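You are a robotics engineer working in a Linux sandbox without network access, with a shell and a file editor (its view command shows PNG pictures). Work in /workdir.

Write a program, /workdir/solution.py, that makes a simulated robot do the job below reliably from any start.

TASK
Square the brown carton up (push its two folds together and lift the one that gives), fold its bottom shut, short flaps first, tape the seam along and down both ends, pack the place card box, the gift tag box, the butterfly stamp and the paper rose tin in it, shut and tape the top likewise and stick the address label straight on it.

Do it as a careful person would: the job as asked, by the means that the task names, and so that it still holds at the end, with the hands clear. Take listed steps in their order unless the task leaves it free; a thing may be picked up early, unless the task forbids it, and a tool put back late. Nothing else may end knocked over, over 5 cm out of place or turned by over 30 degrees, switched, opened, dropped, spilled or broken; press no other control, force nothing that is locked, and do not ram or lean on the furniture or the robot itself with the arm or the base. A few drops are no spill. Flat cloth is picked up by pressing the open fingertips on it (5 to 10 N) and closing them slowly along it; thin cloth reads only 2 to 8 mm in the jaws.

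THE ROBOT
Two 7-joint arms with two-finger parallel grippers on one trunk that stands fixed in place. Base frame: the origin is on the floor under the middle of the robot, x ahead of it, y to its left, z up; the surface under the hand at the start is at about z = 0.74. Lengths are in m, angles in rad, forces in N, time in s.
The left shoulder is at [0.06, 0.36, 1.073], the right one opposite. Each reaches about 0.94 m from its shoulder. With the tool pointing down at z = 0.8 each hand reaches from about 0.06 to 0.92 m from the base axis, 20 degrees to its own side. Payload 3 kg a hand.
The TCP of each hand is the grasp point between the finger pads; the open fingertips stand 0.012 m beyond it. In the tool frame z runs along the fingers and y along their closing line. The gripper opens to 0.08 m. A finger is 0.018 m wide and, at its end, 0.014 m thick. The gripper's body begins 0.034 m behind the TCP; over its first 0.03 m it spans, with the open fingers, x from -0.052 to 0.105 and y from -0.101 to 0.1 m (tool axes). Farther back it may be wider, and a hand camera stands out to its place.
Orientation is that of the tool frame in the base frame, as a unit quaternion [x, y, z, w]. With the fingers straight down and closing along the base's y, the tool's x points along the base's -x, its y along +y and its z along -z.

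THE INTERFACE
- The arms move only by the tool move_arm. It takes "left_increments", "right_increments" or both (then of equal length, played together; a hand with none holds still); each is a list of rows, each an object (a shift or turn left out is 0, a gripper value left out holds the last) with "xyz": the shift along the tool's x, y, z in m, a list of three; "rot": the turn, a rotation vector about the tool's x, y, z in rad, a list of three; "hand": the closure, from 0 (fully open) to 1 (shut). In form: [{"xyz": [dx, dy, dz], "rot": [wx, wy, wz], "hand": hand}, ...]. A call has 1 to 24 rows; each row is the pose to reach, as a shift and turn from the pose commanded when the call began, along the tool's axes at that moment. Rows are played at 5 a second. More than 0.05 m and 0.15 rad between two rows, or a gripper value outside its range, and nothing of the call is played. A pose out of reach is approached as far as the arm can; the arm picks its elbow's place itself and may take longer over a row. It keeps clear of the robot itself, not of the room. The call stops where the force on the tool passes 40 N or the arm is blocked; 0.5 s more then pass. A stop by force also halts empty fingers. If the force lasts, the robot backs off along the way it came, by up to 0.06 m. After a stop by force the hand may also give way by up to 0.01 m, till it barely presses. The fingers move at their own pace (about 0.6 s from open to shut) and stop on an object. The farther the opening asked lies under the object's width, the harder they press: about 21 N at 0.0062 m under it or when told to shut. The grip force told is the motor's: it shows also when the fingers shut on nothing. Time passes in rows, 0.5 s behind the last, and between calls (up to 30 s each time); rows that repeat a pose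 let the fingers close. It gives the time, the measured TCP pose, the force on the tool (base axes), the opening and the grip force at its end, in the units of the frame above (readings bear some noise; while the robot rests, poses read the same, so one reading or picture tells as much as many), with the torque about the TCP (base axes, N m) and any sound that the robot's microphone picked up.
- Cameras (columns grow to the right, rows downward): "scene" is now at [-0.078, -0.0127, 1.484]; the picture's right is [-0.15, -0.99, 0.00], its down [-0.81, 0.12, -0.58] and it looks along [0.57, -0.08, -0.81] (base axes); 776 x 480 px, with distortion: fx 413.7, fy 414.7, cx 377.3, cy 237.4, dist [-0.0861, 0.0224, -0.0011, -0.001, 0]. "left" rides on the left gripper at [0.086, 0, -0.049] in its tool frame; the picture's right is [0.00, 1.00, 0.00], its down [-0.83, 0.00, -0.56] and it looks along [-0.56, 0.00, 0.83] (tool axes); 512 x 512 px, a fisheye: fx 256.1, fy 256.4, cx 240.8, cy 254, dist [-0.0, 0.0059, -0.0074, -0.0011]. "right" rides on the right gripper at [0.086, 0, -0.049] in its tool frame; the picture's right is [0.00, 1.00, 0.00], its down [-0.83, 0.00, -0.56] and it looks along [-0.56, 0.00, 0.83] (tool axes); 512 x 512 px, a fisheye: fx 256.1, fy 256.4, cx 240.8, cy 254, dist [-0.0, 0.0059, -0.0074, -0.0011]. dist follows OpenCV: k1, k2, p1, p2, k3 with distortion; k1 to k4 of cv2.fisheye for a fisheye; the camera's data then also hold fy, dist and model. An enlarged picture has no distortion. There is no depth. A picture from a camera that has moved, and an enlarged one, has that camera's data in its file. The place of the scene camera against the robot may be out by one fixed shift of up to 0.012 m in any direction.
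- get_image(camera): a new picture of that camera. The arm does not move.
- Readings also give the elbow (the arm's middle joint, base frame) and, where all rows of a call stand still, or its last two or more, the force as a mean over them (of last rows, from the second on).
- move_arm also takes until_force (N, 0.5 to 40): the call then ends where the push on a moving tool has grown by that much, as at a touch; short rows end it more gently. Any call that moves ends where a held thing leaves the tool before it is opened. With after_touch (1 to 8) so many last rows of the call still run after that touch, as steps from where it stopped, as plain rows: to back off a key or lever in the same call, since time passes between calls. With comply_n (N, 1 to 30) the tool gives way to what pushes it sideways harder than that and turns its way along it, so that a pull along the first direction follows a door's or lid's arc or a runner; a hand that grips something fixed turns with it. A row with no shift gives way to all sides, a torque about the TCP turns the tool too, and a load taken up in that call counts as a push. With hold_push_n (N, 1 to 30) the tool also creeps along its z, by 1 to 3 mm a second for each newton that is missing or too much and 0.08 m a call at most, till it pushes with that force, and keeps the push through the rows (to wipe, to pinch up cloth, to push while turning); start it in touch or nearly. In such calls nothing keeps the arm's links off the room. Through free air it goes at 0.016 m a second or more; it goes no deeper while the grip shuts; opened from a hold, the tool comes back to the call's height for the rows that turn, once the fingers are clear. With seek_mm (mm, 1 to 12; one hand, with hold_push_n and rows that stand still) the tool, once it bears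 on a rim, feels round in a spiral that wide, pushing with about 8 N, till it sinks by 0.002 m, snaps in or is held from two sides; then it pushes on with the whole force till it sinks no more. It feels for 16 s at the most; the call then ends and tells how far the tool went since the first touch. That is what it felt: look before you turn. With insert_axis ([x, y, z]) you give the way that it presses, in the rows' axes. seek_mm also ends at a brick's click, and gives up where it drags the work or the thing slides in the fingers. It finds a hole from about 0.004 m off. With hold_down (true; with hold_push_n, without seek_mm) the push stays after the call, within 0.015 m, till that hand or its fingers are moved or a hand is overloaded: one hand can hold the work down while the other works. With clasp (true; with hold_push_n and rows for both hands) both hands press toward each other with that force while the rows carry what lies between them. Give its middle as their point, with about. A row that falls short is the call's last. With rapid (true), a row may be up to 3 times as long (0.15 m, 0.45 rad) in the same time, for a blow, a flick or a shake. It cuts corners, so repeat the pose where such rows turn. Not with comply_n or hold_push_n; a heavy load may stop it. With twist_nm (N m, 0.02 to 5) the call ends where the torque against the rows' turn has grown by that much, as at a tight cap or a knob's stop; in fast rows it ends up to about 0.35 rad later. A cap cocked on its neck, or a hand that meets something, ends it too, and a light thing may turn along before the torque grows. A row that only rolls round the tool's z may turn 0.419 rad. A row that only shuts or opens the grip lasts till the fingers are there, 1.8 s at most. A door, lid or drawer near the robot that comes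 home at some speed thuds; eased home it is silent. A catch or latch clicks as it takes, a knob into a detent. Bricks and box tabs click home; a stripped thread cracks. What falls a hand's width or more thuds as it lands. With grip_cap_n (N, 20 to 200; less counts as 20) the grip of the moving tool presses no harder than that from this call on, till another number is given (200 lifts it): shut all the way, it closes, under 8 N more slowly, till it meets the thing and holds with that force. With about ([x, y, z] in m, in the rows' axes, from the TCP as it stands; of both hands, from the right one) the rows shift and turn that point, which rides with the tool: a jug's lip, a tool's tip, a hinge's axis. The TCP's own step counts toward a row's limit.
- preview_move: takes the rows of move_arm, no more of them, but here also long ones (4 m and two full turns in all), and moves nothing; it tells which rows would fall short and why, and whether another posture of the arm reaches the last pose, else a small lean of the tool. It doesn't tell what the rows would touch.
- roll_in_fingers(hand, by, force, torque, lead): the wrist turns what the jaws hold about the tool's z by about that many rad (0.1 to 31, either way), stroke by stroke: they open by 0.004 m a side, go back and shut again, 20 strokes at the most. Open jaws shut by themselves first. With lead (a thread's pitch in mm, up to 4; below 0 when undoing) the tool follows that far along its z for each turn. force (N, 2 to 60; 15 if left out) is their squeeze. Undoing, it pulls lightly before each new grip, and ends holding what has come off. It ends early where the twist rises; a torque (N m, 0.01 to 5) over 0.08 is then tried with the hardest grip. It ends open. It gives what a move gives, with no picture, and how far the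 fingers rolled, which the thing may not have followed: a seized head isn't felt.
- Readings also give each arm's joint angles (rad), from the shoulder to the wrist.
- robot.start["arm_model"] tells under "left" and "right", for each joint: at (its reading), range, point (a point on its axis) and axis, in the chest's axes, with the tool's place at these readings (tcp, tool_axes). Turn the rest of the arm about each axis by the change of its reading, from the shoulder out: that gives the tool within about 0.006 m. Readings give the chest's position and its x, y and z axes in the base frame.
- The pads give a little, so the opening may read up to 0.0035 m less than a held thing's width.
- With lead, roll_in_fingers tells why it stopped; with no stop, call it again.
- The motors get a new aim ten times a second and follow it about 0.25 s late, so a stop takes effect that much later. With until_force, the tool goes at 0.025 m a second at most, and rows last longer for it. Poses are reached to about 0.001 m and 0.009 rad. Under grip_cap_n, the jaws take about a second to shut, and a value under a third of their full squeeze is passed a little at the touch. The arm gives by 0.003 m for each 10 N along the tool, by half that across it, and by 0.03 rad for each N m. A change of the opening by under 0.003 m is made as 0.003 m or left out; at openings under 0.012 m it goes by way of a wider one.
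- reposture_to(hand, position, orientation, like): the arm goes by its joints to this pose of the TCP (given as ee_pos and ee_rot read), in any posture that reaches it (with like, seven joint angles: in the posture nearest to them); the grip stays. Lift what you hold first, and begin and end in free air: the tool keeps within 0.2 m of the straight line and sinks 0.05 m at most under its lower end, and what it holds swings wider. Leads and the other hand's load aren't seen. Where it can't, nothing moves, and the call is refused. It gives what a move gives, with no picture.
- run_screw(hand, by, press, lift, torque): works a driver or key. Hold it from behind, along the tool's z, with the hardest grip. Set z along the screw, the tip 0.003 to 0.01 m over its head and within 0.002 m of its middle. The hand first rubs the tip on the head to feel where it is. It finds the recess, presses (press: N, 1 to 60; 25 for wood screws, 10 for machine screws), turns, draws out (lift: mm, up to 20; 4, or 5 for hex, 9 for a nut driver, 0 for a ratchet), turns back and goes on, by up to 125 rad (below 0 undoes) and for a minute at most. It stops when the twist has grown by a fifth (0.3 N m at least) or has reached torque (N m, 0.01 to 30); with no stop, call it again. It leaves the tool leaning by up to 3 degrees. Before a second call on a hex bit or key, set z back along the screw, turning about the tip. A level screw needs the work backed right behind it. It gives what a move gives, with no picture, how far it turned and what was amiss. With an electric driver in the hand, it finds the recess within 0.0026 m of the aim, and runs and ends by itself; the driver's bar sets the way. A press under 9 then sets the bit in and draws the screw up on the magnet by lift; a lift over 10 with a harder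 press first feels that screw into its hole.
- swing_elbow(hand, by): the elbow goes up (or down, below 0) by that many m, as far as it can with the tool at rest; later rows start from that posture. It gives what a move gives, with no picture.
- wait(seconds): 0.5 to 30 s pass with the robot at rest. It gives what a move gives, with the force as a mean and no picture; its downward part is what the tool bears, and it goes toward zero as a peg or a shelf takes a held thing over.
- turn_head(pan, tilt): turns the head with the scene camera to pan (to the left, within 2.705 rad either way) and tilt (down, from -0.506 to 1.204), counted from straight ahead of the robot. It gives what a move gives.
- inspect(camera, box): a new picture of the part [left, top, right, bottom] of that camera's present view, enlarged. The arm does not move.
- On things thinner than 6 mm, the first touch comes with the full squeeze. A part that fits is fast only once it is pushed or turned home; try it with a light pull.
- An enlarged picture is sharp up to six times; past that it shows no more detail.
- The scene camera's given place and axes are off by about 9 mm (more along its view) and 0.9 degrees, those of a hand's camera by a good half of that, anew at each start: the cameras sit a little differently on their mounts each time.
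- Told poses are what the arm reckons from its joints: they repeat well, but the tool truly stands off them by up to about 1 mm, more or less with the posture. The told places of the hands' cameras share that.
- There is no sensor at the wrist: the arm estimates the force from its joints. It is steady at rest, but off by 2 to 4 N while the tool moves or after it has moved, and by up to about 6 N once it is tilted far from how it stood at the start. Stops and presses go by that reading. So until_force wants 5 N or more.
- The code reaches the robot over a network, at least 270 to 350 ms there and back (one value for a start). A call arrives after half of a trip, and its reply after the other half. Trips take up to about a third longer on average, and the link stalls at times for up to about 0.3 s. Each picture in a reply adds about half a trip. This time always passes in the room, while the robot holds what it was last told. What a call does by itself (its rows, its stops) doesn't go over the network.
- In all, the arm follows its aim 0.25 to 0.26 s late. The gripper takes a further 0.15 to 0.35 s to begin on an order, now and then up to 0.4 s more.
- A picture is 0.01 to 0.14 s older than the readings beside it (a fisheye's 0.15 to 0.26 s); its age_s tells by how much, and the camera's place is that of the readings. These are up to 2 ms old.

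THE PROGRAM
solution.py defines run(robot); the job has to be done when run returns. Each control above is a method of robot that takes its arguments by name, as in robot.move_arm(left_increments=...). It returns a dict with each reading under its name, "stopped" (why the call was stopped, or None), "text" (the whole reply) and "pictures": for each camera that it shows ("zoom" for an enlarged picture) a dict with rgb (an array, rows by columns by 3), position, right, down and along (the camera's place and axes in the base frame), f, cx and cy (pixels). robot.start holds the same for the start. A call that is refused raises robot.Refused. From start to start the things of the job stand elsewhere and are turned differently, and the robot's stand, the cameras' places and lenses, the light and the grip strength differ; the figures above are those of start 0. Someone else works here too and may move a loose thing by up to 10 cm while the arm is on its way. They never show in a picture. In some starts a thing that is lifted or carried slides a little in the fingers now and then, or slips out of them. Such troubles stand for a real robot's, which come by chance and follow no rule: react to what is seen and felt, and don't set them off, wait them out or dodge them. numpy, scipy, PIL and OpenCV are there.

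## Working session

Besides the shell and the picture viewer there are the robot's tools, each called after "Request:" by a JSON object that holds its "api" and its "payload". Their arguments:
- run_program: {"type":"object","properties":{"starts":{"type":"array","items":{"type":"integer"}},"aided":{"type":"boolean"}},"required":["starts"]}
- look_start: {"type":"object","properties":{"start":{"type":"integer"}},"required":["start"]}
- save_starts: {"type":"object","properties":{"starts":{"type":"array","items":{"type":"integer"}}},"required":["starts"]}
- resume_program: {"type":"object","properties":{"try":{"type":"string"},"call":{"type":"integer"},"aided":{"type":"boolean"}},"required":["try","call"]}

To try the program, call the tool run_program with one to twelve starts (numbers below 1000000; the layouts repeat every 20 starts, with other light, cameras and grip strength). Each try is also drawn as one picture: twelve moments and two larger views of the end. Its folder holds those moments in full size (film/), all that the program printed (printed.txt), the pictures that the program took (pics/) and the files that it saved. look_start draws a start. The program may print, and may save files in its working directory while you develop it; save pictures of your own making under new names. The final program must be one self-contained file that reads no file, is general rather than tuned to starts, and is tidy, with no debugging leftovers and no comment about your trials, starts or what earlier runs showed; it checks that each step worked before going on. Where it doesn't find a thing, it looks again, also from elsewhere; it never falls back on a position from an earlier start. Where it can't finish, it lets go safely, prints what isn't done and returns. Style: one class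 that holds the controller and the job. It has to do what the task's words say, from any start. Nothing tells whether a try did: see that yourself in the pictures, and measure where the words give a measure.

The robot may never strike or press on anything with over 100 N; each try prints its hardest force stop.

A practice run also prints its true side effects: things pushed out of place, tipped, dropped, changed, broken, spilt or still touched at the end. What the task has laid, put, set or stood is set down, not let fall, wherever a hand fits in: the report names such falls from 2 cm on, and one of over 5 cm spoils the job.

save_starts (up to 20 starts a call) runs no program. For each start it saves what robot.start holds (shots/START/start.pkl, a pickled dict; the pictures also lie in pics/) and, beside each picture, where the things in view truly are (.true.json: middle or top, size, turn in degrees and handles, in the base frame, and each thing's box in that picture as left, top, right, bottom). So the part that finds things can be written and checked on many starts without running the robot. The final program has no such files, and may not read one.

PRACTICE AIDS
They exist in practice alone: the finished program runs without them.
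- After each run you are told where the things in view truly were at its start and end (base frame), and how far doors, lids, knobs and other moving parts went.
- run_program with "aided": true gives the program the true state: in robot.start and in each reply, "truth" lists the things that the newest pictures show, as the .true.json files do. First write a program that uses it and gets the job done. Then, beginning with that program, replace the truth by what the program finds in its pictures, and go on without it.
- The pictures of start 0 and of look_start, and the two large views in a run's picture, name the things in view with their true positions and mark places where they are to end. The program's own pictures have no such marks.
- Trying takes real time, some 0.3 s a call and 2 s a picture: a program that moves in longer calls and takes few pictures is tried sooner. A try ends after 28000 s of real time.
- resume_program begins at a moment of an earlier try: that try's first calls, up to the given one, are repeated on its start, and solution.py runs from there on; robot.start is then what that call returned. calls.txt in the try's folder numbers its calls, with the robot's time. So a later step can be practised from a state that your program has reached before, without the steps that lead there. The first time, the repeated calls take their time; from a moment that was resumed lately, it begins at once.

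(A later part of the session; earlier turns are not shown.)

```bash
cd /workdir; cat src/00_head.py src/10_move.py src/20_see.py
```

```text
"""Squares up, tapes, packs and labels a carton with two arms.

Lengths are in m and angles in degrees (joint angles in rad). A hand's pose is (position, Rotation) and a step
is {hand: pose}. A thing's place is (x, y, z, yaw), with z the level that it stands on. The carton's own frame
has y along its seam, so that x points away from the robot at a yaw of 0.
"""
import cv2
import numpy as np
from scipy.ndimage import map_coordinates
from scipy.optimize import least_squares
from scipy.spatial.transform import Rotation

X, Y, Z = np.eye(3)
SIDE = {'left': 1, 'right': -1}
AXES = ('right', 'down', 'along')
TABLE = 0.74
SHOULDER = np.array([0.06, 0.36, 1.073])  # the left one
END, FLANK = 0.113, 0.078  # half the carton's length and width
BOTTOM_UP, UPRIGHT = 0.127, 0.053  # how high the middle of its walls is, standing on its flaps or on its bottom
HINGE, LID = 0.0465, 0.053  # how far the short flaps' creases and the shut flaps' faces are from that middle
FEEDER = 0.075  # how high the label lies in its own frame
SPREAD = 44  # how far long flaps lean out after they have been bent level
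TIP, TIP_EDGE = np.array([0, 0, 0.0123]), np.array([0.0088, 0, 0.0123])  # in the tool frame


def unit(v):
    return np.asarray(v, float) / np.linalg.norm(v)


def turn(axis, angle):
    return Rotation.from_rotvec(unit(axis) * np.radians(angle))


def heading(yaw):
    return turn(Z, yaw).apply(X)


def wrap(angle, period=360):
    return (angle + period / 2) % period - period / 2


def frame(z, x):
    """The tool frame with its fingers along z and its camera toward x."""
    z = unit(z)
    x = unit(x - z * (x @ z))
    return Rotation.from_matrix(np.c_[x, np.cross(z, x), z])


DOWN = frame(-Z, -X)


def bring(part, point, attitude):
    """The pose that brings a part of the tool to a point."""
    return np.asarray(point, float) - attitude.apply(part), attitude


def apart(place, other):
    """The distance between places, with a degree of yaw counted as 2 mm."""
    return np.linalg.norm((place - other) * (1, 1, 0, 0.002), axis=-1)


def spot(place, points):
    """Points of a thing's frame in the base frame."""
    return place[:3] + turn(Z, place[3]).apply(points)


def placed(place, step):
    """A step of a thing's frame in the base frame."""
    return {hand: (spot(place, point), turn(Z, place[3]) * attitude) for hand, (point, attitude) in step.items()}


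def shifted(step, shift):
    return {hand: (point + shift, attitude) for hand, (point, attitude) in step.items()}


def edge(start, end, z, drop=0.0, count=8):
    """Outline rows (point, outward normal, height of the face below) of an edge with the thing on its left."""
    (x0, y0), (x1, y1) = start, end
    normal = unit([y1 - y0, x0 - x1, 0])
    return np.array([[x0 + (x1 - x0) * t, y0 + (y1 - y0) * t, z, *normal, drop]
                     for t in (np.arange(count) + 1) / (count + 1)])


def block(x0, x1, y0, y1, z, drop=0.0, count=8):
    corners = [(x0, y0), (x1, y0), (x1, y1), (x0, y1)]
    return np.vstack([edge(corners[i - 1], corners[i], z, drop, count) for i in range(4)])


def disc(x, y, radius, z, drop=0.0, count=24):
    normals = [heading(360 * k / count) for k in range(count)]
    return np.array([[x + radius * n[0], y + radius * n[1], z, *n, drop] for n in normals])


def lying(reach, *angles):
    """Corners of the carton on its side, for each angle of its end walls. Its middle counts where it is held."""
    return [np.array([(x, y - 0.8 * up[1], 0.003 + z) + k * up for x in (-BOTTOM_UP, reach) for k in (0, 1)
                      for y, z in ((-END, 0), (END, 0), (-0.108, 0.006 * k - 0.003), (0.108, 0.006 * k - 0.003))])
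            for up in (turn(X, -angle).apply(-0.15 * Y) for angle in angles)]


def standing(mid, fold):
    """Corners of the standing carton with its long flaps folded in by an angle, for each shear that it may have."""
    rim = (0.0765 - 0.075 * np.sin(np.radians(fold)), 0.108, mid + 0.051 + 0.075 * np.cos(np.radians(fold)))
    corners = [rim] + [(x, y, z) for x, y in ((FLANK, 0.108), (0.073, END)) for z in (0.002, mid + 0.05)]
    if fold <= 0:
        corners.append((0.072, END, mid + 0.122))
    return [np.array([(a * x, b * y + shear * a * x, z) for x, y, z in corners for a in (-1, 1) for b in (-1, 1)])
            for shear in (-0.04, 0, 0.04)]


def leaning(outline, angle):
    """An outline drawn on a sheet that rises along x at that angle."""
    rise = turn(Y, -angle)
    return np.c_[rise.apply(outline[:, :3]), rise.apply(outline[:, 3:6]), outline[:, 6]]


# What is looked for: its colour and its outline in its own frame.
LOOKS = {
    'flat carton': ('brown', np.vstack([
        edge((0.127, -0.26), (0.127, 0.11), 0.011, 0.011, 14), edge((-0.127, 0.11), (-0.127, -0.26), 0.011, 0.011, 14),
        edge((0.05, 0.111), (-0.05, 0.111), 0.008, 0.008, 10), edge((-0.05, -0.261), (0.05, -0.261), 0.012, 0.008, 10)])),
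    'gun': ('red', np.vstack([
        disc(0.1268, 0.026, 0.036, 0.054), edge((-0.055, -0.011), (0.07, -0.011), 0.04, 0.022),
        edge((0.07, 0.011), (-0.055, 0.011), 0.04, 0.022)])),
    'label': ('light', np.vstack([
        edge((-0.025, -0.038), (0.057, -0.038), 0.075), edge((0.057, -0.038), (0.057, 0.038), 0.075),
        edge((0.057, 0.038), (-0.025, 0.038), 0.075)])),
    'feeder': ('dark', block(-0.039, 0.079, -0.06, 0.06, 0.075, 0.075)),
    'board': ('dark', block(-0.095, 0.095, -0.13, 0.13, 0.006, 0.006)),
    'table edge': ('light', edge((0, 0.4), (0, -0.4), 0, count=40)),
    'leaflet': ('brown', leaning(np.vstack([
        disc(0.049, 0.104, 0.04, 0, count=12), block(0.006, 0.079, -0.146, -0.049, 0, count=3)]
        + [disc(0.138, y, 0.036, 0, count=10) for y in (0.15, 0.05, -0.05)]), 67)),
    'place card box': ('purple', block(-0.05, 0.05, -0.0275, 0.0275, 0.032, 0.032)),
    'gift tag box': ('green', block(-0.0425, 0.0425, -0.025, 0.025, 0.028, 0.028)),
    'butterfly stamp': ('brown', block(-0.025, 0.025, -0.025, 0.025, 0.026, 0.022)),
    'paper rose tin': ('pink', disc(0, 0, 0.026, 0.032, 0.032)),
    'finger pads': ('dark', np.vstack([
        edge((0.0063, 0.041), (0.0063, 0.051), 0.0123, count=5), edge((-0.0055, 0.04), (0.0063, 0.04), 0.0123, count=5),
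        edge((0.0063, -0.051), (0.0063, -0.041), 0.0123, count=5), edge((0.0063, -0.04), (-0.0055, -0.04), 0.0123, count=5)])),
}
# By how much each may be turned from where it is expected, and the least share of its outline that has to show.
SEARCH = {'flat carton': (40, 0.3), 'gun': (35, 0.45), 'label': (15, 0.6), 'feeder': (45, 0.35), 'board': (90, 0.35),
          'table edge': (15, 0.4), 'leaflet': (25, 0.15), 'place card box': (90, 0.35), 'gift tag box': (90, 0.22),
          'butterfly stamp': (45, 0.4), 'paper rose tin': (0, 0.35), 'carton': (30, 0.38)}
# Hue (degrees from red toward yellow) and the saturation from which a pixel counts fully.
HUES = {'brown': (31, 0.35), 'red': (0, 0.45), 'purple': (-94, 0.13), 'green': (90, 0.16), 'pink': (-24, 0.25)}

# What is packed, in order: its length, width and height.
GOODS = {'place card box': (0.1, 0.055, 0.032), 'gift tag box': (0.085, 0.05, 0.028),
         'butterfly stamp': (0.05, 0.05, 0.026), 'paper rose tin': (0.052, 0.052, 0.032)}

# How each is packed: the hand's pitch, where it grips along the thing, and the thing's x and z in the carton.
# The hand fits in on the middle line only, and the short flaps swing in beside it, so the things are stacked.
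STOWAGE = {'place card box': (30, 0.014, -0.012, 0.003), 'gift tag box': (25, 0, -0.012, 0.035),
           'butterfly stamp': (25, 0, -0.04, 0.063), 'paper rose tin': (10, 0, 0.016, 0.063)}

# How the carton is clasped for each quarter turn: its extent (x from, x to, z from, z to) about the middle of its
# walls, the point (x, z) on the end walls that is held, and the roll of the hands at the start.
STAND_UP = ((-0.127, 0.127, -0.078, 0.078), (-0.018, 0.045), -45)
LAY_DOWN = ((-0.078, 0.078, -0.127, 0.053), (-0.045, 0.018), -45)
SET_UPRIGHT = ((-0.127, 0.053, -0.078, 0.078), (-0.052, 0.046), -90)
# The hand's tilt and grasp point, in the gun's frame, at which the palm keeps the heavy nose from sinking.
GUN_HELD = (34.2, (0.057, 0, 0.0378))
HANDLE = 0.022
ROLLER = np.array([0.2357, -0.0314, 0.029])

# Joint angles to aim for, from the shoulder out.
AT_REST = (-1.58, 0.59, 1.7, 2.04, -0.62, 1.26, 0.37)
ELBOW_UP = (0.0, -0.4, 0.0, 2.4, 0.0, 1.0, 2.0)
AT_GUN = (-1.66, 0.85, 1.66, 2.63, -1.37, 0.85, -2.11)
AT_LABEL = (-1.5, 0.6, 1.05, 2.55, -2.3, 0.15, 0.0)

# The room that things take, as blocks (x from, x to, y from, y to, height) in their own frames.
BULK = {
    'gun': [(-0.063, 0.08, -0.012, 0.012, 0.044), (0.075, 0.179, 0.004, 0.048, 0.058),
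            (0.09, 0.164, -0.012, 0.064, 0.058), (0.105, 0.149, -0.026, 0.078, 0.058), (0.16, 0.247, -0.044, 0.0, 0.056)],
    'feeder': [(-0.057, 0.079, -0.06, 0.06, 0.077)],
    'board': [(-0.095, 0.095, -0.13, 0.13, 0.006)],
    'table edge': [(-1, 0, -1, 1, 0)],
    'leaflet': [(0.014 * k, 0.2, -0.21, 0.21, 0.033 * (k + 1)) for k in range(8)],
    **{name: [(-a / 2, a / 2, -b / 2, b / 2, c)] for name, (a, b, c) in GOODS.items()},
}
# The hand and the wrist as balls (x, y, z, radius) in the tool frame.
HAND = np.array([(0, y, 0, 0.012) for y in (-0.025, 0.025)]
                + [(0, y, z, 0.026) for y in (-0.08, -0.04, 0, 0.04, 0.08) for z in (-0.057, -0.084)]
                + [(-0.036, 0, -0.055, 0.018), (0.09, 0, -0.065, 0.023)]
                + [(0, 0, -z, 0.045) for z in (0.13, 0.17, 0.21, 0.25)])


class CartonPacker:
    def __init__(self, robot):
        self.robot = robot
        self.state = dict(robot.start)
        self.aim = {hand: self.pose(hand) for hand in SIDE}
        self.places = {}
        self.whites = {}
        self.mounts = {camera: (np.zeros(3), Rotation.identity()) for camera in ('scene', *SIDE)}
        self.shapes = []
        self.held = {}
        self.roller = ROLLER
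        self.scene = None
        self.site = None

    # ------------------------------------------------------------------ moving

    def call(self, control, **arguments):
        try:
            reply = getattr(self.robot, control)(**arguments)
        except self.robot.Refused as refusal:
            raise RuntimeError(f'{control} was refused: {refusal}') from refusal
        self.state.update(reply)
        return reply

    def pose(self, hand):
        return np.array(self.state[f'{hand}_ee_pos']), Rotation.from_quat(self.state[f'{hand}_ee_rot'])

    def force(self, hand):
        return np.array(self.state[f'{hand}_force'])

    def gap(self, hand):
        return self.state[f'{hand}_finger_gap']

    def arrived(self, hand):
        """Whether the hand is at its aim, allowing for how far the arm gives under load."""
        (point, attitude), (aim, aimed) = self.pose(hand), self.aim[hand]
        return (np.linalg.norm(point - aim) < 0.006 + np.linalg.norm(self.force(hand)) / 2200
                and (attitude.inv() * aimed).magnitude() < 0.08)

    def move(self, *steps, pace=0.045, gap=None, dwell=0, **options):
        """Goes through the steps in straight lines, pace m a row. Returns False if until_force ended it."""
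        hands = [hand for hand in SIDE if any(hand in step for step in steps)]
        last, rows = {hand: self.aim[hand] for hand in hands}, []
        for step in steps:
            goal = {**last, **step}
            ways = {hand: (goal[hand][0] - point, (attitude.inv() * goal[hand][1]).as_rotvec())
                    for hand, (point, attitude) in last.items()}
            count = max(1, *(int(np.ceil(max(np.linalg.norm(shift) / pace, np.linalg.norm(spin) / 0.14)))
                             for shift, spin in ways.values()))
            rows += [{hand: (last[hand][0] + shift * k / count, last[hand][1] * Rotation.from_rotvec(spin * k / count))
                      for hand, (shift, spin) in ways.items()} for k in range(1, count + 1)]
            last = goal
        rows += [last] * dwell
        closure = {} if gap is None else {'hand': 1 - gap / 0.08}
        for first in range(0, len(rows), 24):
            batch, increments = rows[first:first + 24], {}
            for hand in hands:
                origin, back = self.aim[hand][0], self.aim[hand][1].inv()
                increments[f'{hand}_increments'] = [
                    {'xyz': back.apply(row[hand][0] - origin).tolist(), 'rot': (back * row[hand][1]).as_rotvec().tolist(),
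                     **closure} for row in batch]
            stopped = self.call('move_arm', **increments, **options)['stopped']
            self.aim.update(batch[-1])
            short = [hand for hand in hands if not self.arrived(hand)]
            if stopped or short:
                self.aim.update({hand: self.pose(hand) for hand in hands})
                if stopped and 'until_force' in options:
                    return False
                raise RuntimeError(stopped or f'the {short[0]} hand fell short of its pose')
        return True

    def shift(self, hands, by, **options):
        return self.move(shifted({hand: self.aim[hand] for hand in hands}, by), **options)

    def grip(self, hand, gap, **options):
        self.move({hand: self.aim[hand]}, gap=gap, dwell=3, **options)

    def press(self, hand, direction, force, most):
        """Goes on along a direction until the hand is pushed back with that force, and tells how far it went."""
        free, gone = self.force(hand), 0.0
        while (missing := force - (free - self.force(hand)) @ direction) > 0:
            if gone > most:
                raise RuntimeError(f'the {hand} hand found nothing to press on')
            stride = np.clip(missing / 2200, 0.0008, 0.003)
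            self.shift([hand], stride * direction)
            gone += stride
        return gone

    def repose(self, step, like):
        """Takes a step through free air by the joints, into the posture nearest to the given one."""
        for hand, (point, attitude) in step.items():
            stopped = self.call('reposture_to', hand=hand, position=point.tolist(),
                                orientation=attitude.as_quat().tolist(), like=list(like))['stopped']
            self.aim[hand] = self.pose(hand)
            if stopped:
                raise RuntimeError(stopped)

    def lifted(self, hands, height):
        """The step that takes hands straight up to a height, unless they are higher."""
        return {hand: (np.append(self.aim[hand][0][:2], max(self.aim[hand][0][2], height)), self.aim[hand][1])
                for hand in hands}

    def rise(self, hands, height):
        if any(self.aim[hand][0][2] < height - 0.005 for hand in hands):
            self.move(self.lifted(hands, height))

    def rest(self, hands=tuple(SIDE)):
        """Takes the empty hands up and to the sides, out of the scene camera's view of the work."""
        hands = [hand for hand in hands if hand not in self.held]
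        if not hands:
            return
        homes = {hand: (np.array([0.6, 0.4 * SIDE[hand], 1.08]), DOWN) for hand in hands}
        self.move(*[self.lifted(hands, 1.08)] * 2, {hand: (homes[hand][0], self.aim[hand][1]) for hand in hands})
        for hand in hands:
            if np.abs(np.array(self.state[f'{hand}_joint angles']) - AT_REST).max() > 0.6:
                self.repose({hand: homes[hand]}, AT_REST)
        self.move(homes)

    # ------------------------------------------------------------------ seeing

    @staticmethod
    def project(picture, points):
        """Columns and rows at which points of the base frame show."""
        rays = points - picture['position']
        x, y, z = (rays @ picture[axis] for axis in AXES)
        k = picture.get('dist')
        if picture.get('model') == 'fisheye':
            r = np.hypot(x, y) + 1e-9
            t = np.arctan2(r, z)
            t2 = t * t
            gain = t * (1 + t2 * (k[0] + t2 * (k[1] + t2 * (k[2] + t2 * k[3])))) / r
            x, y = x * gain, y * gain
        else:
            x, y = x / np.maximum(z, 1e-3), y / np.maximum(z, 1e-3)
            if k is not None:
                r2 = np.minimum(x * x + y * y, 2.0)
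                gain = 1 + r2 * (k[0] + r2 * (k[1] + r2 * k[4]))
                x, y = (x * gain + 2 * k[2] * x * y + k[3] * (r2 + 2 * x * x),
                        y * gain + k[2] * (r2 + 2 * y * y) + 2 * k[3] * x * y)
        return np.array([picture['cx'] + picture['f'] * x, picture['cy'] + picture.get('fy', picture['f']) * y])

    def sample(self, picture, image, points):
        columns, rows = self.project(picture, points)
        return map_coordinates(image, [rows, columns], order=1, mode='nearest')

    def white_of(self, picture):
        """The colour that the table has in this picture."""
        grid = np.array([[x, y, TABLE] for x in np.arange(0.35, 0.85, 0.01) for y in np.arange(-0.7, 0.7, 0.01)])
        columns, rows = np.round(self.project(picture, grid)).astype(int)
        height, width = picture['rgb'].shape[:2]
        seen = (columns >= 0) & (columns < width) & (rows >= 0) & (rows < height)
        pixels = picture['rgb'][rows[seen], columns[seen]].astype(np.float32)
        pixels = pixels[(pixels.max(1) < 252) & (pixels.min(1) > 0.72 * pixels.max(1))]
        return np.median(pixels[pixels.sum(1) >= np.median(pixels.sum(1))], axis=0)

    @staticmethod
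    def layer(picture, colour):
        """An image that rises by about 1 across the border of a patch of that colour."""
        rgb = cv2.GaussianBlur(picture['rgb'].astype(np.float32), (0, 0), 0.7) / picture['white']
        value = rgb.mean(2)
        if colour in ('light', 'dark'):
            light = np.log(value + 0.25) / 0.6
            return cv2.morphologyEx(light, cv2.MORPH_CLOSE, np.ones((5, 5))) if colour == 'light' else -light
        hue, saturation = HUES[colour]
        red, green, blue = np.moveaxis(rgb, 2, 0)
        chroma = (red - (green + blue) / 2 + 0.866j * (green - blue)) * np.exp(-1j * np.radians(hue)) / (value + 0.1)
        return np.clip((chroma.real - 1.6 * np.abs(chroma.imag)) / saturation, 0, 1)

    def fit(self, picture, look, place, span, step=0.008):
        """Moves an outline within span of a place, in ever finer steps, to where it borders its colour best.

        Returns that place and the share of the outline that the picture bears out."""
        colour, outline = look
        image = self.layer(picture, colour)
        place, span = np.array(place, float), np.array(span, float)
        radius = np.hypot(outline[:, 0], outline[:, 1]).max()
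        pixel = np.linalg.norm(place[:3] + outline[:, :3].mean(0) - picture['position']) / picture['f']
        slack = max(min(step, 0.005), pixel)

        def scores(places, depth):
            spin = np.exp(1j * np.radians(places[:, 3:]))
            points = (outline[:, 0] + 1j * outline[:, 1]) * spin + places[:, :1] + 1j * places[:, 1:2]
            normals = (outline[:, 3] + 1j * outline[:, 4]) * spin
            facing = ((complex(*picture['position'][:2]) - points) / normals).real > 0
            points = np.dstack([points.real, points.imag, outline[:, 2] - facing * outline[:, 6] + places[:, 2:3]])
            normals = depth * np.dstack([normals.real, normals.imag, outline[:, 5] + 0 * normals.real])
            rise = self.sample(picture, image, points - normals) - self.sample(picture, image, points + normals)
            return np.clip(rise, -1, 1).mean(1)

        while step > 0.0002:
            steps = np.array([step, step, step, np.degrees(step / radius)])
            axes = [np.arange(-n, n + 1) * s for n, s in zip(np.ceil(span / steps - 1e-6), steps)]
            places = place + np.stack(np.meshgrid(*axes), -1).reshape(-1, 4)
            batches = np.array_split(places, len(places) // 4000 + 1)
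            depths = {max(0.8 * step, pixel), max(0.8 * step, slack)}
            place = places[np.argmax(np.concatenate([sum(scores(batch, depth) for depth in depths) for batch in batches]))]
            span, step = np.where(span > 0, 1.5 * steps, 0), step / 2
        return place, scores(place[None], max(0.003, 2 * pixel))[0]
```

```bash
cd /workdir; cat src/22_find.py src/25_room.py src/30_poses.py
```

```text
    def look(self, camera, near=None):
        """A picture with its camera's place put right; the scene camera's is enlarged if a place is given."""
        if near is None:
            picture = dict(self.call('get_image', camera=camera)['pictures'][camera])
        else:
            columns, rows = self.project(self.scene, near[:3] + 0.1 * Z)
            height, width = self.scene['rgb'].shape[:2]
            left, top = int(np.clip(columns - 150, 0, width - 300)), int(np.clip(rows - 110, 0, height - 220))
            picture = dict(self.call('inspect', camera=camera, box=[left, top, left + 300, top + 220])['pictures']['zoom'])
        shift, spin = self.mounts[camera]
        picture['position'] = picture['position'] + (self.pose(camera)[1].apply(shift) if camera in SIDE else shift)
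        picture.update({axis: spin.apply(picture[axis]) for axis in AXES})
        if camera not in self.whites:
            self.whites[camera] = self.white_of(picture)
        picture['white'] = self.whites[camera]
        if camera == 'scene' and near is None:
            self.scene = picture
        return picture

    def silhouette(self, picture, corners):
        """The outline that the carton shows in a picture if it has these corners."""
        place, rows = self.places['carton'], []
        eye = turn(Z, -place[3]).apply(picture['position'] - place[:3])
        ring = corners[cv2.convexHull(np.float32(self.project(picture, spot(place, corners)).T), returnPoints=False).ravel()]
        for start, end in zip(ring, np.roll(ring, -1, axis=0)):
            normal = unit(np.cross(end - start, start - eye))
            normal *= np.sign(normal @ (start - corners.mean(0)))
            count = int(np.linalg.norm(end - start) / 0.012)
            rows += [[*point, *normal, 0] for point in np.linspace(start, end, count + 2)[1:-1]]
        return 'brown', np.array(rows)

    def see(self, name, picture, reach=0.12, shown=1.0):
        """Finds a thing near where it was, else within reach of there. Tells whether it shows.

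        shown is the share of it that is expected to be in view."""
        turned, least = SEARCH[name]
        looks = [self.silhouette(picture, shape) for shape in self.shapes] if name == 'carton' else [LOOKS[name]]

        def near(place):
            return max((self.fit(picture, look, place, (0.015, 0.015, 0, min(turned, 8)), 0.005) for look in looks),
                       key=lambda fitted: fitted[1])

        place, score = near(self.places[name])
        if score < 0.65 or apart(place, self.places[name]) > 0.014:
            look = looks[len(looks) // 2]
            step = 0.005 + 0.045 * np.hypot(look[1][:, 0], look[1][:, 1]).max()
            other, better = near(self.fit(picture, look, self.places[name], (reach, reach, 0, turned), step)[0])
            if better > score + 0.03:
                place, score = other, better
        if score >= least * shown:
            self.places[name] = place
        return score >= least * shown

    def view(self, hand, name):
        """The step from which a hand's camera looks down on a thing."""
        middle = spot(self.places[name], LOOKS[name][1][:, :3].mean(0) if name in LOOKS else (0, 0, 0))
        return {hand: (np.array([max(middle[0] + 0.03, 0.42), middle[1], 0.94 if name in LOOKS else 1.1]), DOWN)}

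    def find(self, name):
        """Finds a thing with the scene camera, and failing that with the hands drawn aside or from above."""
        if self.see(name, self.look('scene', self.places[name])):
            return self.places[name]
        self.rest()
        if not self.see(name, self.look('scene'), 0.2):
            hand = 'left' if self.places[name][1] > 0.05 else 'right'
            self.move(shifted(self.view(hand, name), 0.12 * Z))
            shows = self.see(name, self.look(hand), 0.2)
            self.rest()
            if not shows:
                raise RuntimeError(f'the {name} is not to be seen')
        return self.places[name]

    def calibrate_hand(self, hand, earlier):
        """Finds how a hand's camera sits on its mount from the open fingers' pads, which stay dark in two pictures."""
        picture, (point, attitude) = self.look(hand), self.pose(hand)
        picture['rgb'] = np.maximum(picture['rgb'], earlier['rgb'])
        picture.update({axis: attitude.inv().apply(picture[axis]) for axis in AXES},
                       position=attitude.inv().apply(picture['position'] - point))
        place, score = self.fit(picture, LOOKS['finger pads'], np.zeros(4), (0.014, 0.011, 0.014, 0), 0.001)
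        if score < 0.6:
            raise RuntimeError(f'the {hand} finger pads do not show')
        self.mounts[hand] = (self.mounts[hand][0] - place[:3], Rotation.identity())

    def calibrate_scene(self, names):
        """Shifts and turns the scene camera until it shows these things where the hands' cameras found them."""
        picture, true, shown = self.look('scene'), [], []
        for name in names:
            place, score = self.fit(picture, LOOKS[name], self.places[name], (0.04, 0.04, 0, 3), 0.005)
            if score >= SEARCH[name][1]:
                points = LOOKS[name][1][::4, :3] if name not in GOODS else [(0, 0, GOODS[name][2])] * 3
                true.append(spot(self.places[name], points))
                shown.append(self.project(picture, spot(place, points)))

        def misses(mount):
            moved = {**picture, **{axis: Rotation.from_rotvec(mount[3:]).apply(picture[axis]) for axis in AXES},
                     'position': picture['position'] + mount[:3]}
            return np.append(self.project(moved, np.vstack(true)) - np.hstack(shown), mount / 0.012)

        mount = least_squares(misses, np.zeros(6), x_scale=0.01, loss='soft_l1').x
        self.mounts['scene'] = (mount[:3], Rotation.from_rotvec(mount[3:]))

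    def sweep(self):
        """Finds all things in one picture of the scene, each where it belongs beside the flat carton."""
        picture, missing = self.look('scene'), []
        self.places['flat carton'] = np.array([0.5, 0.1, TABLE, 0])
        for name, beside, offset, reach in (
                ('flat carton', 'flat carton', (0, 0, 0), 0.3), ('gun', 'flat carton', (-0.05, -0.38, 0), 0.2),
                ('feeder', 'flat carton', (0, -0.56, 0), 0.22), ('board', 'flat carton', (0.07, 0.33, 0), 0.2),
                ('leaflet', 'flat carton', (0.24, -0.05, 0), 0.16), ('table edge', 'flat carton', (-0.17, 0, 0), 0.1),
                *((name, 'board', (0, 0, 0.006), 0.2) for name in GOODS)):
            self.places[name] = np.append(self.places[beside][:3] + offset, 0)
            if not self.see(name, picture, reach):
                missing.append(name)
        self.places['label'] = max((self.fit(picture, LOOKS['label'], self.places['feeder'] + (0, 0, 0, quarter),
                                             (0.02, 0.02, 0, 12), 0.005) for quarter in (-90, 0, 90)),
                                   key=lambda found: found[1])[0]
        return missing

    def survey(self):
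        """Finds all things from afar, measures them from close by and calibrates the cameras."""
        self.call('turn_head', pan=0.0, tilt=0.95)
        self.rest()
        missing = self.sweep()
        for name in missing:
            self.find(name)
        earlier = {hand: self.look(hand) for hand in SIDE}
        views = {**self.view('left', 'board'), **self.view('right', 'gun')}
        self.move({hand: (np.append(point[:2], 1.08), DOWN) for hand, (point, _) in views.items()}, views, gap=0.08)
        measured = []
        for hand, names in (('left', ('board', *GOODS)), ('right', ('gun', 'label'))):
            self.calibrate_hand(hand, earlier[hand])
            picture = self.look(hand)
            measured += [name for name in names if self.see(name, picture, 0.12)]
        self.move(shifted(views, 0.1 * Z), self.view('right', 'flat carton'))
        if self.see('flat carton', self.look('right')):
            measured.append('flat carton')
        self.rest()
        self.calibrate_scene(measured)
        picture = self.look('scene')
        for name in set(self.places) - set(measured):
            self.see(name, picture, 0.04)
        self.places['feeder'] = self.places['label']

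    # ------------------------------------------------------------------ finding room

    @staticmethod
    def swept(steps):
        """The balls that the hands fill in these steps."""
        return np.vstack([np.c_[point + attitude.apply(HAND[:, :3]), HAND[:, 3]]
                          for step in steps for point, attitude in step.values()])

    @staticmethod
    def beads(outline):
        return np.c_[outline[:, :3], np.zeros(len(outline))]

    def around_carton(self):
        return [name for name in BULK if name in self.places and name != 'table edge']

    def room(self, balls, places, names):
        """How far balls of a thing's frame stay from the named things (0.03 at most), for each of its places."""
        least = np.full(len(places), 0.03)
        for name in names:
            there = self.places[name]
            origins = (places[:, 0] - there[0] + 1j * (places[:, 1] - there[1])) * np.exp(-1j * np.radians(there[3]))
            spins = np.exp(1j * np.radians(places[:, 3] - there[3]))
            for x0, x1, y0, y1, height in BULK[name]:
                over = np.maximum(TABLE + balls[:, 2] - there[2] - height, 0)
                low = over - balls[:, 3] < 0.03
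                if low.any():
                    points = origins[:, None] + spins[:, None] * (balls[low, 0] + 1j * balls[low, 1])
                    beside = np.abs(points - np.clip(points.real, x0, x1) - 1j * np.clip(points.imag, y0, y1))
                    least = np.minimum(least, (np.hypot(beside, over[low]) - balls[low, 3]).min(1))
        return least

    @staticmethod
    def grid(place, x, y, yaw):
        """All places that lie off a place by one of the offsets each in x, y and yaw."""
        return place + np.stack(np.meshgrid(x, y, 0, yaw), -1).reshape(-1, 4)

    # ------------------------------------------------------------------ steps, in the frame of the thing worked on

    @staticmethod
    def inward(hand, point, tilt, roll=0):
        """The fingertips' edge at a point, the fingers tilted from straight down toward the other hand."""
        side = SIDE[hand]
        return bring(TIP_EDGE, point, turn(Y, roll) * turn(X, -side * tilt) * frame(-Z, -side * Y))

    def on_flat(self, height):
        """Both hands on top of the flat carton."""
        return {'left': self.inward('left', (0, 0.09, height - 0.0045), 0),
                'right': self.inward('right', (0, -0.225, height), 0)}

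    def at_folds(self, angle, squeeze, right_tilt=8, left_angle=0, left_tilt=8, shift=0):
        """The fingertips in the two folds, the right one raised by an angle round the crease between them."""
        crease = np.array([0, shift - 0.11, 0.0037])
        return {'left': self.inward('left', crease + turn(X, left_angle).apply(Y) * (0.22 - squeeze), left_tilt),
                'right': self.inward('right', crease - turn(X, -angle).apply(Y) * (0.15 - squeeze), right_tilt)}

    def raising(self):
        return [self.at_folds(*row) for row in (
            (1.1, -0.009), (1.1, 0.009), (6, 0.009), (12, 0.007), (20, 0.004), (30, 0.002),
            (40, 0.0015, 20, 3, 30, -0.01), (52, 0.0015, 19, 6, 48, -0.025), (65, 0.0015, 12, 8, 58, -0.04),
            (78, 0.002, 6, 9, 63, -0.05), (92, 0.0035, 0, 9, 65, -0.05))]

    def clasp(self, hold, angle, gap, lift=0.0):
        """Both hands at the end walls of a carton that has rolled by an angle and is lifted off the table."""
        (x0, x1, z0, z1), (x, z), roll = hold
        spin = turn(Y, angle)
        height = lift - spin.apply([(a, 0, b) for a in (x0, x1) for b in (z0, z1)])[:, 2].min()
        point = spin.apply((x, 0, z)) + height * Z
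        return {hand: self.inward(hand, point + side * (END + gap) * Y, 83, roll + angle) for hand, side in SIDE.items()}

    @staticmethod
    def at_short_flaps(hinge, angle, radius, tilt, face=1):
        """The inner finger of each open hand on the outer (1) or inner (-1) face of a short flap."""
        step = {}
        for hand, side in SIDE.items():
            attitude = turn(X, -side * tilt) * DOWN
            along, normal = turn(X, side * angle).apply([Z, side * face * Y])
            rim = min((TIP - side * y * Y for y in (0.04, 0.054)), key=lambda part: attitude.apply(part) @ normal)
            middle = TIP - side * 0.047 * Y
            lead = 0.003 + attitude.apply(middle - rim) @ normal
            step[hand] = bring(middle, (0, side * 0.11, hinge) + radius * along + lead * normal, attitude)
        return step

    @staticmethod
    def at_long_flaps(hinge, angle, radius, tilt, face=1):
        """The left hand on the far long flap and the right hand on the near one."""
        step = {}
        for hand, side in SIDE.items():
            along, normal = turn(Y, -side * angle).apply([Z, side * face * X])
            lead = 0.003 + 0.0088 * abs(np.cos(np.radians(angle + tilt)))
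            step[hand] = bring(TIP, (side * 0.076, 0, hinge + 0.004) + radius * along + lead * normal,
                               turn(Y, side * tilt) * DOWN)
        return step

    @staticmethod
    def beside_long_flaps(hinge, spread):
        """The fingers just outside the edges of the long flaps, which lean out by an angle."""
        reach = 0.101 + 0.076 * np.sin(np.radians(spread))
        return {hand: bring(TIP, (side * reach, 0, hinge + 0.043), DOWN) for hand, side in SIDE.items()}

    @staticmethod
    def at_corners(diagonal, height, gap):
        """Two opposite corners of the carton, each between the half-open fingers of a hand."""
        step = {}
        for hand, side in SIDE.items():
            corner, out = side * np.array([diagonal * FLANK, END, 0]), side * unit((diagonal, 1, 0))
            step[hand] = bring(TIP, corner + (gap - 0.0162) * out + height * Z, frame(-Z, out))
        return step

    @staticmethod
    def on_seam(top):
        return {'left': bring(0 * TIP, (0, 0.07, top), turn(X, -25) * frame(-Z, Y))}

    @staticmethod
    def at_gun(tilt, point):
        """The right hand on the gun's handle, its camera toward the nose."""
        return {'right': (np.array(point, float), turn(Y, -tilt) * frame(-Z, X))}

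    @staticmethod
    def at_goods(name):
        """The left hand across a thing, pitched so that its camera stays above the carton's wall."""
        pitch, along, _, _ = STOWAGE[name]
        return {'left': (np.array([along, 0, GOODS[name][2] - 0.003]), turn(Y, -pitch) * frame(-Z, X))}

    @staticmethod
    def at_label(along, height):
        """The right hand's fingertips over the label's middle line, slanting so that they close across its faces."""
        return {'right': bring(TIP, (along, 0, FEEDER + height), turn(Y, 55) * frame(X, -Y))}

    def with_roller(self, along, height, lean):
        """The right hand with the gun's roller over the seam, at a distance right of the middle."""
        gun = turn(X, lean) * Rotation.from_matrix(np.c_[-Z, Y, X])
        point, attitude = self.at_gun(*GUN_HELD)['right']
        return {'right': ((0, -along, height) + gun.apply(point - self.roller), gun * attitude)}
```

```bash
cd /workdir; cat src/40_carton.py src/50_tape.py
```

```text
    # ------------------------------------------------------------------ squaring up and turning over

    def play(self, place, *steps, **options):
        return self.move(*(placed(place, step) for step in steps), **options)

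    def hover(self, place, step, height, gap, like=None):
        """Comes down from the height at which the hands travel to some way above a step, in a posture if given."""
        goal = placed(place, shifted(step, height * Z))
        above = {hand: (np.append(point[:2], max(point[2], 1.05)), attitude) for hand, (point, attitude) in goal.items()}
        if like:
            self.rise(goal, 1.05)
            self.repose(above, like)
        self.move(*[self.lifted(goal, 1.05)] * 2, above, above, goal, gap=gap)

    def approach(self, name, step, height, gap, like=None):
        """Hovers over a thing and looks whether it is still there; if not, finds it anew and comes again."""
        for _ in range(4):
            place = self.places[name]
            self.hover(place, step, height, gap, like)
            if self.see(name, self.look('scene', place), shown=0.5) and apart(self.places[name], place) < 0.014:
                self.places[name] = place
                return place
            self.rest()
            self.find(name)
        raise RuntimeError(f'the {name} does not stay in one place')

    def room_to_square(self, places):
        hands = self.swept(self.raising() + [shifted(self.clasp(STAND_UP, 0, 0.02), y * Y) for y in (-0.055, -0.08)])
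        card = self.beads(block(-0.127, 0.127, -0.26, 0.11, 0, count=14))
        walls = self.beads(block(-0.06, 0.06, -0.26, 0.11, 0, count=3))
        return np.min([self.room(hands, places, self.around_carton()), self.room(card, places, self.around_carton()) + 0.002,
                       self.room(walls, places, ['table edge'])], axis=0)

    def slide_flat(self):
        """Slides the flat carton, if need be, to where both hands have room and reach to square it up."""
        for _ in range(3):
            place = self.places['flat carton']
            places = self.grid(place, np.arange(-10, 11) * 0.01, np.arange(-16, 17) * 0.005, np.arange(-9, 10) * 5)
            strain = np.maximum(np.abs(places[:, 3] - 4) - 14, 0) / 500 + np.maximum(np.abs(places[:, 0] - 0.51) - 0.09, 0) / 3
            way = apart(places, place)
            merit = np.minimum(self.room_to_square(places), 0.013) - strain - 0.03 * way
            if merit[way.argmin()] > merit.max() - 0.003:
                return
            if apart(self.approach('flat carton', self.on_flat(0.0125), 0.07, 0, ELBOW_UP), place) == 0:
                self.play(place, self.on_flat(0.017), pace=0.02)
                self.play(place, self.on_flat(0.0085), pace=0.003)
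                self.play(places[merit.argmax()], self.on_flat(0.0085), pace=0.005)
                self.shift(SIDE, 0.02 * Z, pace=0.01)
                self.rest()
                self.places['flat carton'] = places[merit.argmax()]
                self.find('flat carton')

    def squeeze(self, place):
        """How hard the two hands press toward each other."""
        return (self.force('left') - self.force('right')) @ heading(place[3] + 90) / 2

    def open_folds(self):
        """Pushes the folds together and lifts the right one. It gives only if the push is level with its crease."""
        for offset in (0, -0.001, 0.001, -0.002, 0):
            self.slide_flat()
            steps = [{**step, **shifted({'right': step['right']}, offset * Z)} for step in self.raising()[:6]]
            place = self.places['flat carton']
            if apart(self.approach('flat carton', steps[0], 0.07, 0.048, ELBOW_UP), place) > 0:
                continue
            self.play(place, shifted(steps[0], 0.015 * Z), pace=0.03)
            self.play(place, steps[0], pace=0.004)
            free = self.squeeze(place)
            self.play(place, steps[1], pace=0.005)
            self.play(place, *steps[2:], pace=0.005)
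            if 2.5 < self.squeeze(place) - free < 13:
                return place
            if self.squeeze(place) - free > 13:
                self.play(place, *steps[4::-1], pace=0.005)
            self.rest()
            self.find('flat carton')
        raise RuntimeError('neither fold gives')

    def square_up(self):
        """Opens the flat carton and bends its walls on past upright, as the card springs back."""
        place, steps = self.open_folds(), self.raising()
        self.play(place, *steps[6:], pace=0.01)
        left = {'left': steps[-1]['left']}
        self.play(place, shifted(left, (0, 0.02, 0.002)), pace=0.004)
        self.play(place, shifted(left, (0, 0.04, 0.04)), shifted(left, (0, 0.1, 0.2)))
        bending = [(angle, np.interp(angle, (106, 127), (0.0035, 0.002)), -3) for angle in (99, 106, 113, 120, 127, 133)]
        easing = [(angle, (angle - 100) * 4e-5, 0) for angle in (125, 115, 105, 95, 84)]
        for rows in (bending, easing):
            self.play(place, *({'right': self.at_folds(*row, shift=-0.05)['right']} for row in rows), pace=0.01)
        self.shift(['right'], 0.02 * Z, pace=0.006)
        self.shift(['right'], 0.1 * Z - 0.05 * Y)
        self.leave(np.append(spot(place, (0, -0.065, 0)), place[3]), lying(BOTTOM_UP, 87, 83, 79, 75))
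        self.find('carton')

    def leave(self, place, shapes, doubt=0.014):
        """Takes the hands away and looks whether the carton has the place and one of the shapes that it should."""
        self.rest()
        self.places['carton'], self.shapes = place, shapes
        if apart(self.find('carton'), place) < doubt:
            self.places['carton'] = place

    def station(self, mid, *steps):
        """The place with the most room to fold and tape the carton at, and to take these steps too."""
        top = mid + LID
        turning = [placed(np.array([0, 0, 0, yaw]), self.at_corners(diagonal, top - 0.025, 0.02))
                   for diagonal, yaws in ((1, (0, 50, 100)), (-1, (-80, -40, 0))) for yaw in yaws]
        folding = [self.beside_long_flaps(mid + HINGE, SPREAD if mid == UPRIGHT else 0)]
        taping = [self.with_roller(0.113, top, 50), self.with_roller(0.13, top - 0.055, 80)]
        places = self.grid(np.array([0, 0, TABLE, -15]), np.arange(0.4, 0.585, 0.005), np.arange(-0.07, 0.24, 0.005), 0)
        things = self.around_carton()
        room = np.min([self.room(self.swept(turning + folding + list(steps)), places, things),
                       self.room(self.swept(taping), places, set(things) - {'gun'}),
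                       self.room(self.beads(disc(0, 0, 0.137, 0, count=48)), places, things),
                       self.room(self.beads(disc(0, 0, 0.118, 0)), places, ['table edge'])], axis=0)
        return places[np.argmax(np.minimum(room, 0.02) - 0.05 * np.linalg.norm(places[:, :2] - (0.51, 0.05), axis=1))]

    def roll_over(self, hold, goal, shapes):
        """Clasps the carton by its end walls, rolls it by a quarter turn away from the robot and sets it down."""
        place = self.approach('carton', self.clasp(hold, 0, 0.03), 0.06, 0.04)
        self.play(place, self.clasp(hold, 0, 0.02), pace=0.012)
        free = self.squeeze(place)
        self.play(place, self.clasp(hold, 0, -0.0035), pace=0.004)
        if self.squeeze(place) - free < 2.5:
            raise RuntimeError('the carton is not between the hands')
        self.play(place, self.clasp(hold, 0, -0.0035, 0.025), pace=0.008)
        self.move(*(placed(place + (goal - place) * angle / 90, self.clasp(hold, angle, -0.0035, 0.025))
                    for angle in range(6, 91, 6)))
        self.play(goal, self.clasp(hold, 90, -0.0035), pace=0.004)
        self.play(goal, self.clasp(hold, 90, 0.015), pace=0.005)
        self.play(goal, self.clasp(hold, 90, 0.02, 0.06), pace=0.03)
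        self.play(goal, self.clasp(hold, 90, 0.05, 0.2))
        self.leave(goal, shapes)

    def stand_up(self):
        gun = self.places['gun']
        self.places['gun'] = self.gun_stand()
        self.site = self.station(BOTTOM_UP, self.clasp(STAND_UP, 90, 0.015), self.clasp(LAY_DOWN, 0, 0.015))
        self.places['gun'] = gun
        self.roll_over(STAND_UP, self.site, standing(BOTTOM_UP, 0))

    def turn_over(self):
        """Lays the carton on its side and then stands it on its taped bottom."""
        places = self.grid(self.places['carton'], np.arange(-8, 13) * 0.01, np.arange(-8, 9) * 0.01, np.arange(-2, 7) * 5)
        hands = self.swept([self.clasp(LAY_DOWN, 90, 0.015), self.clasp(SET_UPRIGHT, 0, 0.015)])
        room = np.min([self.room(hands, places, self.around_carton()),
                       self.room(self.beads(block(-0.127, 0.053, -END, END, 0)), places, self.around_carton()),
                       self.room(self.beads(block(-0.06, 0.053, -END, END, 0)), places, ['table edge'])], axis=0)
        strain = np.linalg.norm((places - (0.55, 0.05, TABLE, -5)) * (1, 0.5, 0, 0.003), axis=1)
        self.roll_over(LAY_DOWN, places[np.argmax(np.minimum(room, 0.02) - 0.06 * strain)], lying(LID, 87.5, 90))
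        self.site = self.station(UPRIGHT, self.clasp(SET_UPRIGHT, 90, 0.015))
        self.roll_over(SET_UPRIGHT, self.site, standing(UPRIGHT, 0))

    def turn_round(self, mid):
        """Turns the shut carton end for end, in two goes, between fingers that stand round two opposite corners."""
        station, height = self.site, mid + LID - 0.025
        for diagonal, yaw, onward in ((1, 100, -80), (-1, 0, 0)):
            place = self.approach('carton', self.at_corners(diagonal, height, 0.014), 0.06, 0.05)
            goal = station + (0, 0, 0, yaw)
            self.play(place, self.at_corners(diagonal, height, 0.014), pace=0.02)
            self.play(place, self.at_corners(diagonal, height, 0.0005), pace=0.004)
            self.move(*(placed(place + (goal - place) * k / 20, self.at_corners(diagonal, height, 0.0005))
                        for k in range(1, 21)))
            self.play(goal, self.at_corners(diagonal, height, 0.014), pace=0.004)
            self.play(goal, self.at_corners(diagonal, height + 0.06, 0.014), pace=0.02)
            self.leave(station + (0, 0, 0, onward), self.shapes, 0)

    # ------------------------------------------------------------------ the flaps

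    def fold_short_flaps(self, hinge, most):
        """Bends the short flaps right down to the end walls, from where they spring back to about level."""
        start = self.at_short_flaps(hinge, -14, 0.055, 30)
        place = self.approach('carton', start, 0.09, 0.08)
        self.play(place, start, pace=0.03)
        for angles in ((0, 30, 60, 90, 110, 125, 140), (150, 160, 168, most, most), (160, 140, 120, 100, 80)):
            self.play(place, *(self.at_short_flaps(hinge, angle, np.interp(angle, (0, 90), (0.055, 0.038)),
                                                   np.clip(165 - angle, -3, 30)) for angle in angles), pace=0.007)
        self.play(place, shifted(self.at_short_flaps(hinge, 0, 0.055, 30), 0.1 * Z))
        return place

    def fold_long_flaps(self, place, hinge, spread):
        """Folds the long flaps down from how far they lean out. Returns False if they catch on the short ones."""
        def fold(*angles, **options):
            return self.play(place, *(self.at_long_flaps(hinge, angle, np.interp(angle, (0, 90), (0.052, 0.037)),
                                                         min(15 + 0.3 * angle, 30)) for angle in angles), pace=0.006, **options)

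        start = self.beside_long_flaps(hinge, spread)
        self.hover(place, start, 0.06, 0.032)
        self.play(place, start, pace=0.02)
        free = fold(0, 15, 30, 45, until_force=18)
        if free:
            fold(60, 75, 90, 100)
            self.play(place, self.at_long_flaps(hinge, 30, 0.06, 24), pace=0.01)
        self.play(place, shifted(self.at_long_flaps(hinge, -10, 0.06, 15), 0.05 * Z))
        return free

    def fold_flaps(self, mid, spread):
        for most in (175, 180, 184):
            place = self.fold_short_flaps(mid + HINGE, most)
            if self.fold_long_flaps(place, mid + HINGE, spread):
                return self.leave(place, standing(mid, 42))
        raise RuntimeError('the long flaps catch on the short ones')

    def spread_flaps(self):
        """Bends the long top flaps outward, so that a hand fits in between."""
        hinge = UPRIGHT + HINGE
        start = self.at_long_flaps(hinge, 14, 0.06, 30, -1)
        place = self.approach('carton', start, 0.08, 0.032)
        self.play(place, start, pace=0.02)
        self.play(place, *(self.at_long_flaps(hinge, angle, 0.06, 30 + angle / 4, -1) for angle in range(0, -91, -15)),
                  pace=0.007)
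        self.play(place, *(self.at_long_flaps(hinge, angle, 0.06, 10, -1) for angle in (-65, -40, -15)), pace=0.01)
        self.leave(place, standing(UPRIGHT, -SPREAD))

    # ------------------------------------------------------------------ the tape

    def gun_stand(self):
        """The nearest place for the gun at which the hand on its handle is clear of the label feeder."""
        places = self.grid(self.places['gun'], np.arange(-8, 1) * 0.005, np.arange(0, 17) * 0.005, 0)
        room = self.room(self.swept([self.at_gun(*GUN_HELD)]), places, ['feeder'])
        return places[np.argmax(np.minimum(room, 0.012) - 0.05 * np.linalg.norm(places - self.places['gun'], axis=1))]


    def grasp(self, name, grasps, width, like=None):
        """Hovers until the hand's camera shows a thing right below, then grips it; grasps gives the step for a place."""
        for _ in range(6):
            place = self.places[name]
            step = grasps(place)
            (hand, (_, attitude)), = step.items()
            before = shifted(step, attitude.apply(-0.04 * Z))
            self.hover(place, step, 0.09, min(width + 0.022, 0.08), like)
            if not self.see(name, self.look(hand)):
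                self.rest()
                self.find(name)
            elif apart(self.places[name], place) < 0.012:
                self.play(self.places[name], before)
                place = self.places[name]
                if (self.play(place, step, pace=0.005, until_force=14)
                        and self.see(name, self.look(hand), shown=0.7) and apart(self.places[name], place) < 0.008):
                    self.places[name] = place
                    self.grip(hand, 0)
                    if abs(self.gap(hand) - width) < 0.006:
                        return step
                    self.grip(hand, min(width + 0.022, 0.08))
                self.play(place, before, pace=0.01)
        raise RuntimeError(f'the {name} could not be gripped')

    def slide_gun(self, goal):
        """Slides the gun over the table, held by the top of its handle so that the hand clears the label feeder."""
        step = self.grasp('gun', lambda place: self.at_gun(0, (0.04, 0, 0.047)), HANDLE, AT_GUN)
        self.play(goal, step, pace=0.006)
        self.grip('right', 2 * HANDLE)
        self.shift(['right'], 0.06 * Z)
        self.places['gun'] = goal

    def take_gun(self):
        self.grasp('gun', lambda place: self.at_gun(*GUN_HELD), HANDLE, AT_GUN)
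        self.held['right'] = 'gun'
        self.shift(['right'], 0.04 * Z, pace=0.008)
        self.rise(['right'], 1.05)

    def put_gun_down(self):
        place, step = self.places['gun'], self.at_gun(*GUN_HELD)
        self.hover(place, step, 0.04, None)
        self.play(place, shifted(step, 0.008 * Z), pace=0.008)
        self.play(place, shifted(step, -0.002 * Z), pace=0.002)
        self.grip('right', 2 * HANDLE)
        del self.held['right']
        self.shift(['right'], self.aim['right'][1].apply(-0.06 * Z), pace=0.02)

    def stroke(self, place, top):
        """Rolls tape from the middle of the seam to its right end and on down the end wall."""
        def roll(*rows, **options):
            self.play(place, *(self.with_roller(along, top + height, lean) for along, height, lean in rows), **options)

        roll((0.15, 0.08, 45), (-0.012, 0.04, 30))
        roll((-0.012, 0.017, 30), pace=0.006)
        level = 0.017 - self.press('right', -Z, 7.5, 0.025)
        roll((0.04, level, 35), pace=0.01)
        roll((0.08, level, 43), pace=0.01)
        roll((0.111, level, 50), pace=0.01)
        roll((0.119, level + 0.001, 65), (0.125, level, 80), (0.129, level - 0.004, 80), (0.129, level - 0.011, 80), pace=0.004)
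        wall = 0.129 - self.press('right', heading(place[3] + 90), 6, 0.022)
        roll((wall, level - 0.035, 80), pace=0.005)
        roll((wall, level - 0.06, 80), pace=0.005)
        roll((wall + 0.01, level - 0.06, 80), pace=0.005)
        roll((0.24, 0.01, 70))

    def tape_half(self, mid):
        top = mid + LID
        self.take_gun()
        place = self.approach('carton', self.on_seam(top), 0.11, 0.08)
        self.play(place, self.on_seam(top + 0.06), pace=0.012)
        self.play(place, self.on_seam(top + 0.008), pace=0.005, gap=0.06)
        self.shapes = standing(mid, 90)
        self.see('carton', self.look('scene', place), 0.03, shown=0.5)
        self.stroke(self.places['carton'], top)
        self.put_gun_down()
        self.play(place, self.on_seam(top + 0.07), pace=0.01)
        self.rest(['left'])
        self.bare_spots(top)
        self.leave(self.places['carton'], self.shapes, 0)

    def bare_spots(self, top):
        self.hover(self.places['carton'], {'right': (np.array([0, -0.15, top]), frame(-Z, -Y))}, 0.1, 0.08)
        self.see('carton', self.look('right'), 0.03)

    def tape(self, mid):
        """The arm can roll tape toward the right only, so the carton is turned for the second half of the seam."""
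        if apart(self.gun_stand(), self.places['gun']) > 0.006:
            self.slide_gun(self.gun_stand())
        self.tape_half(mid)
        self.turn_round(mid)
        self.tape_half(mid)
```

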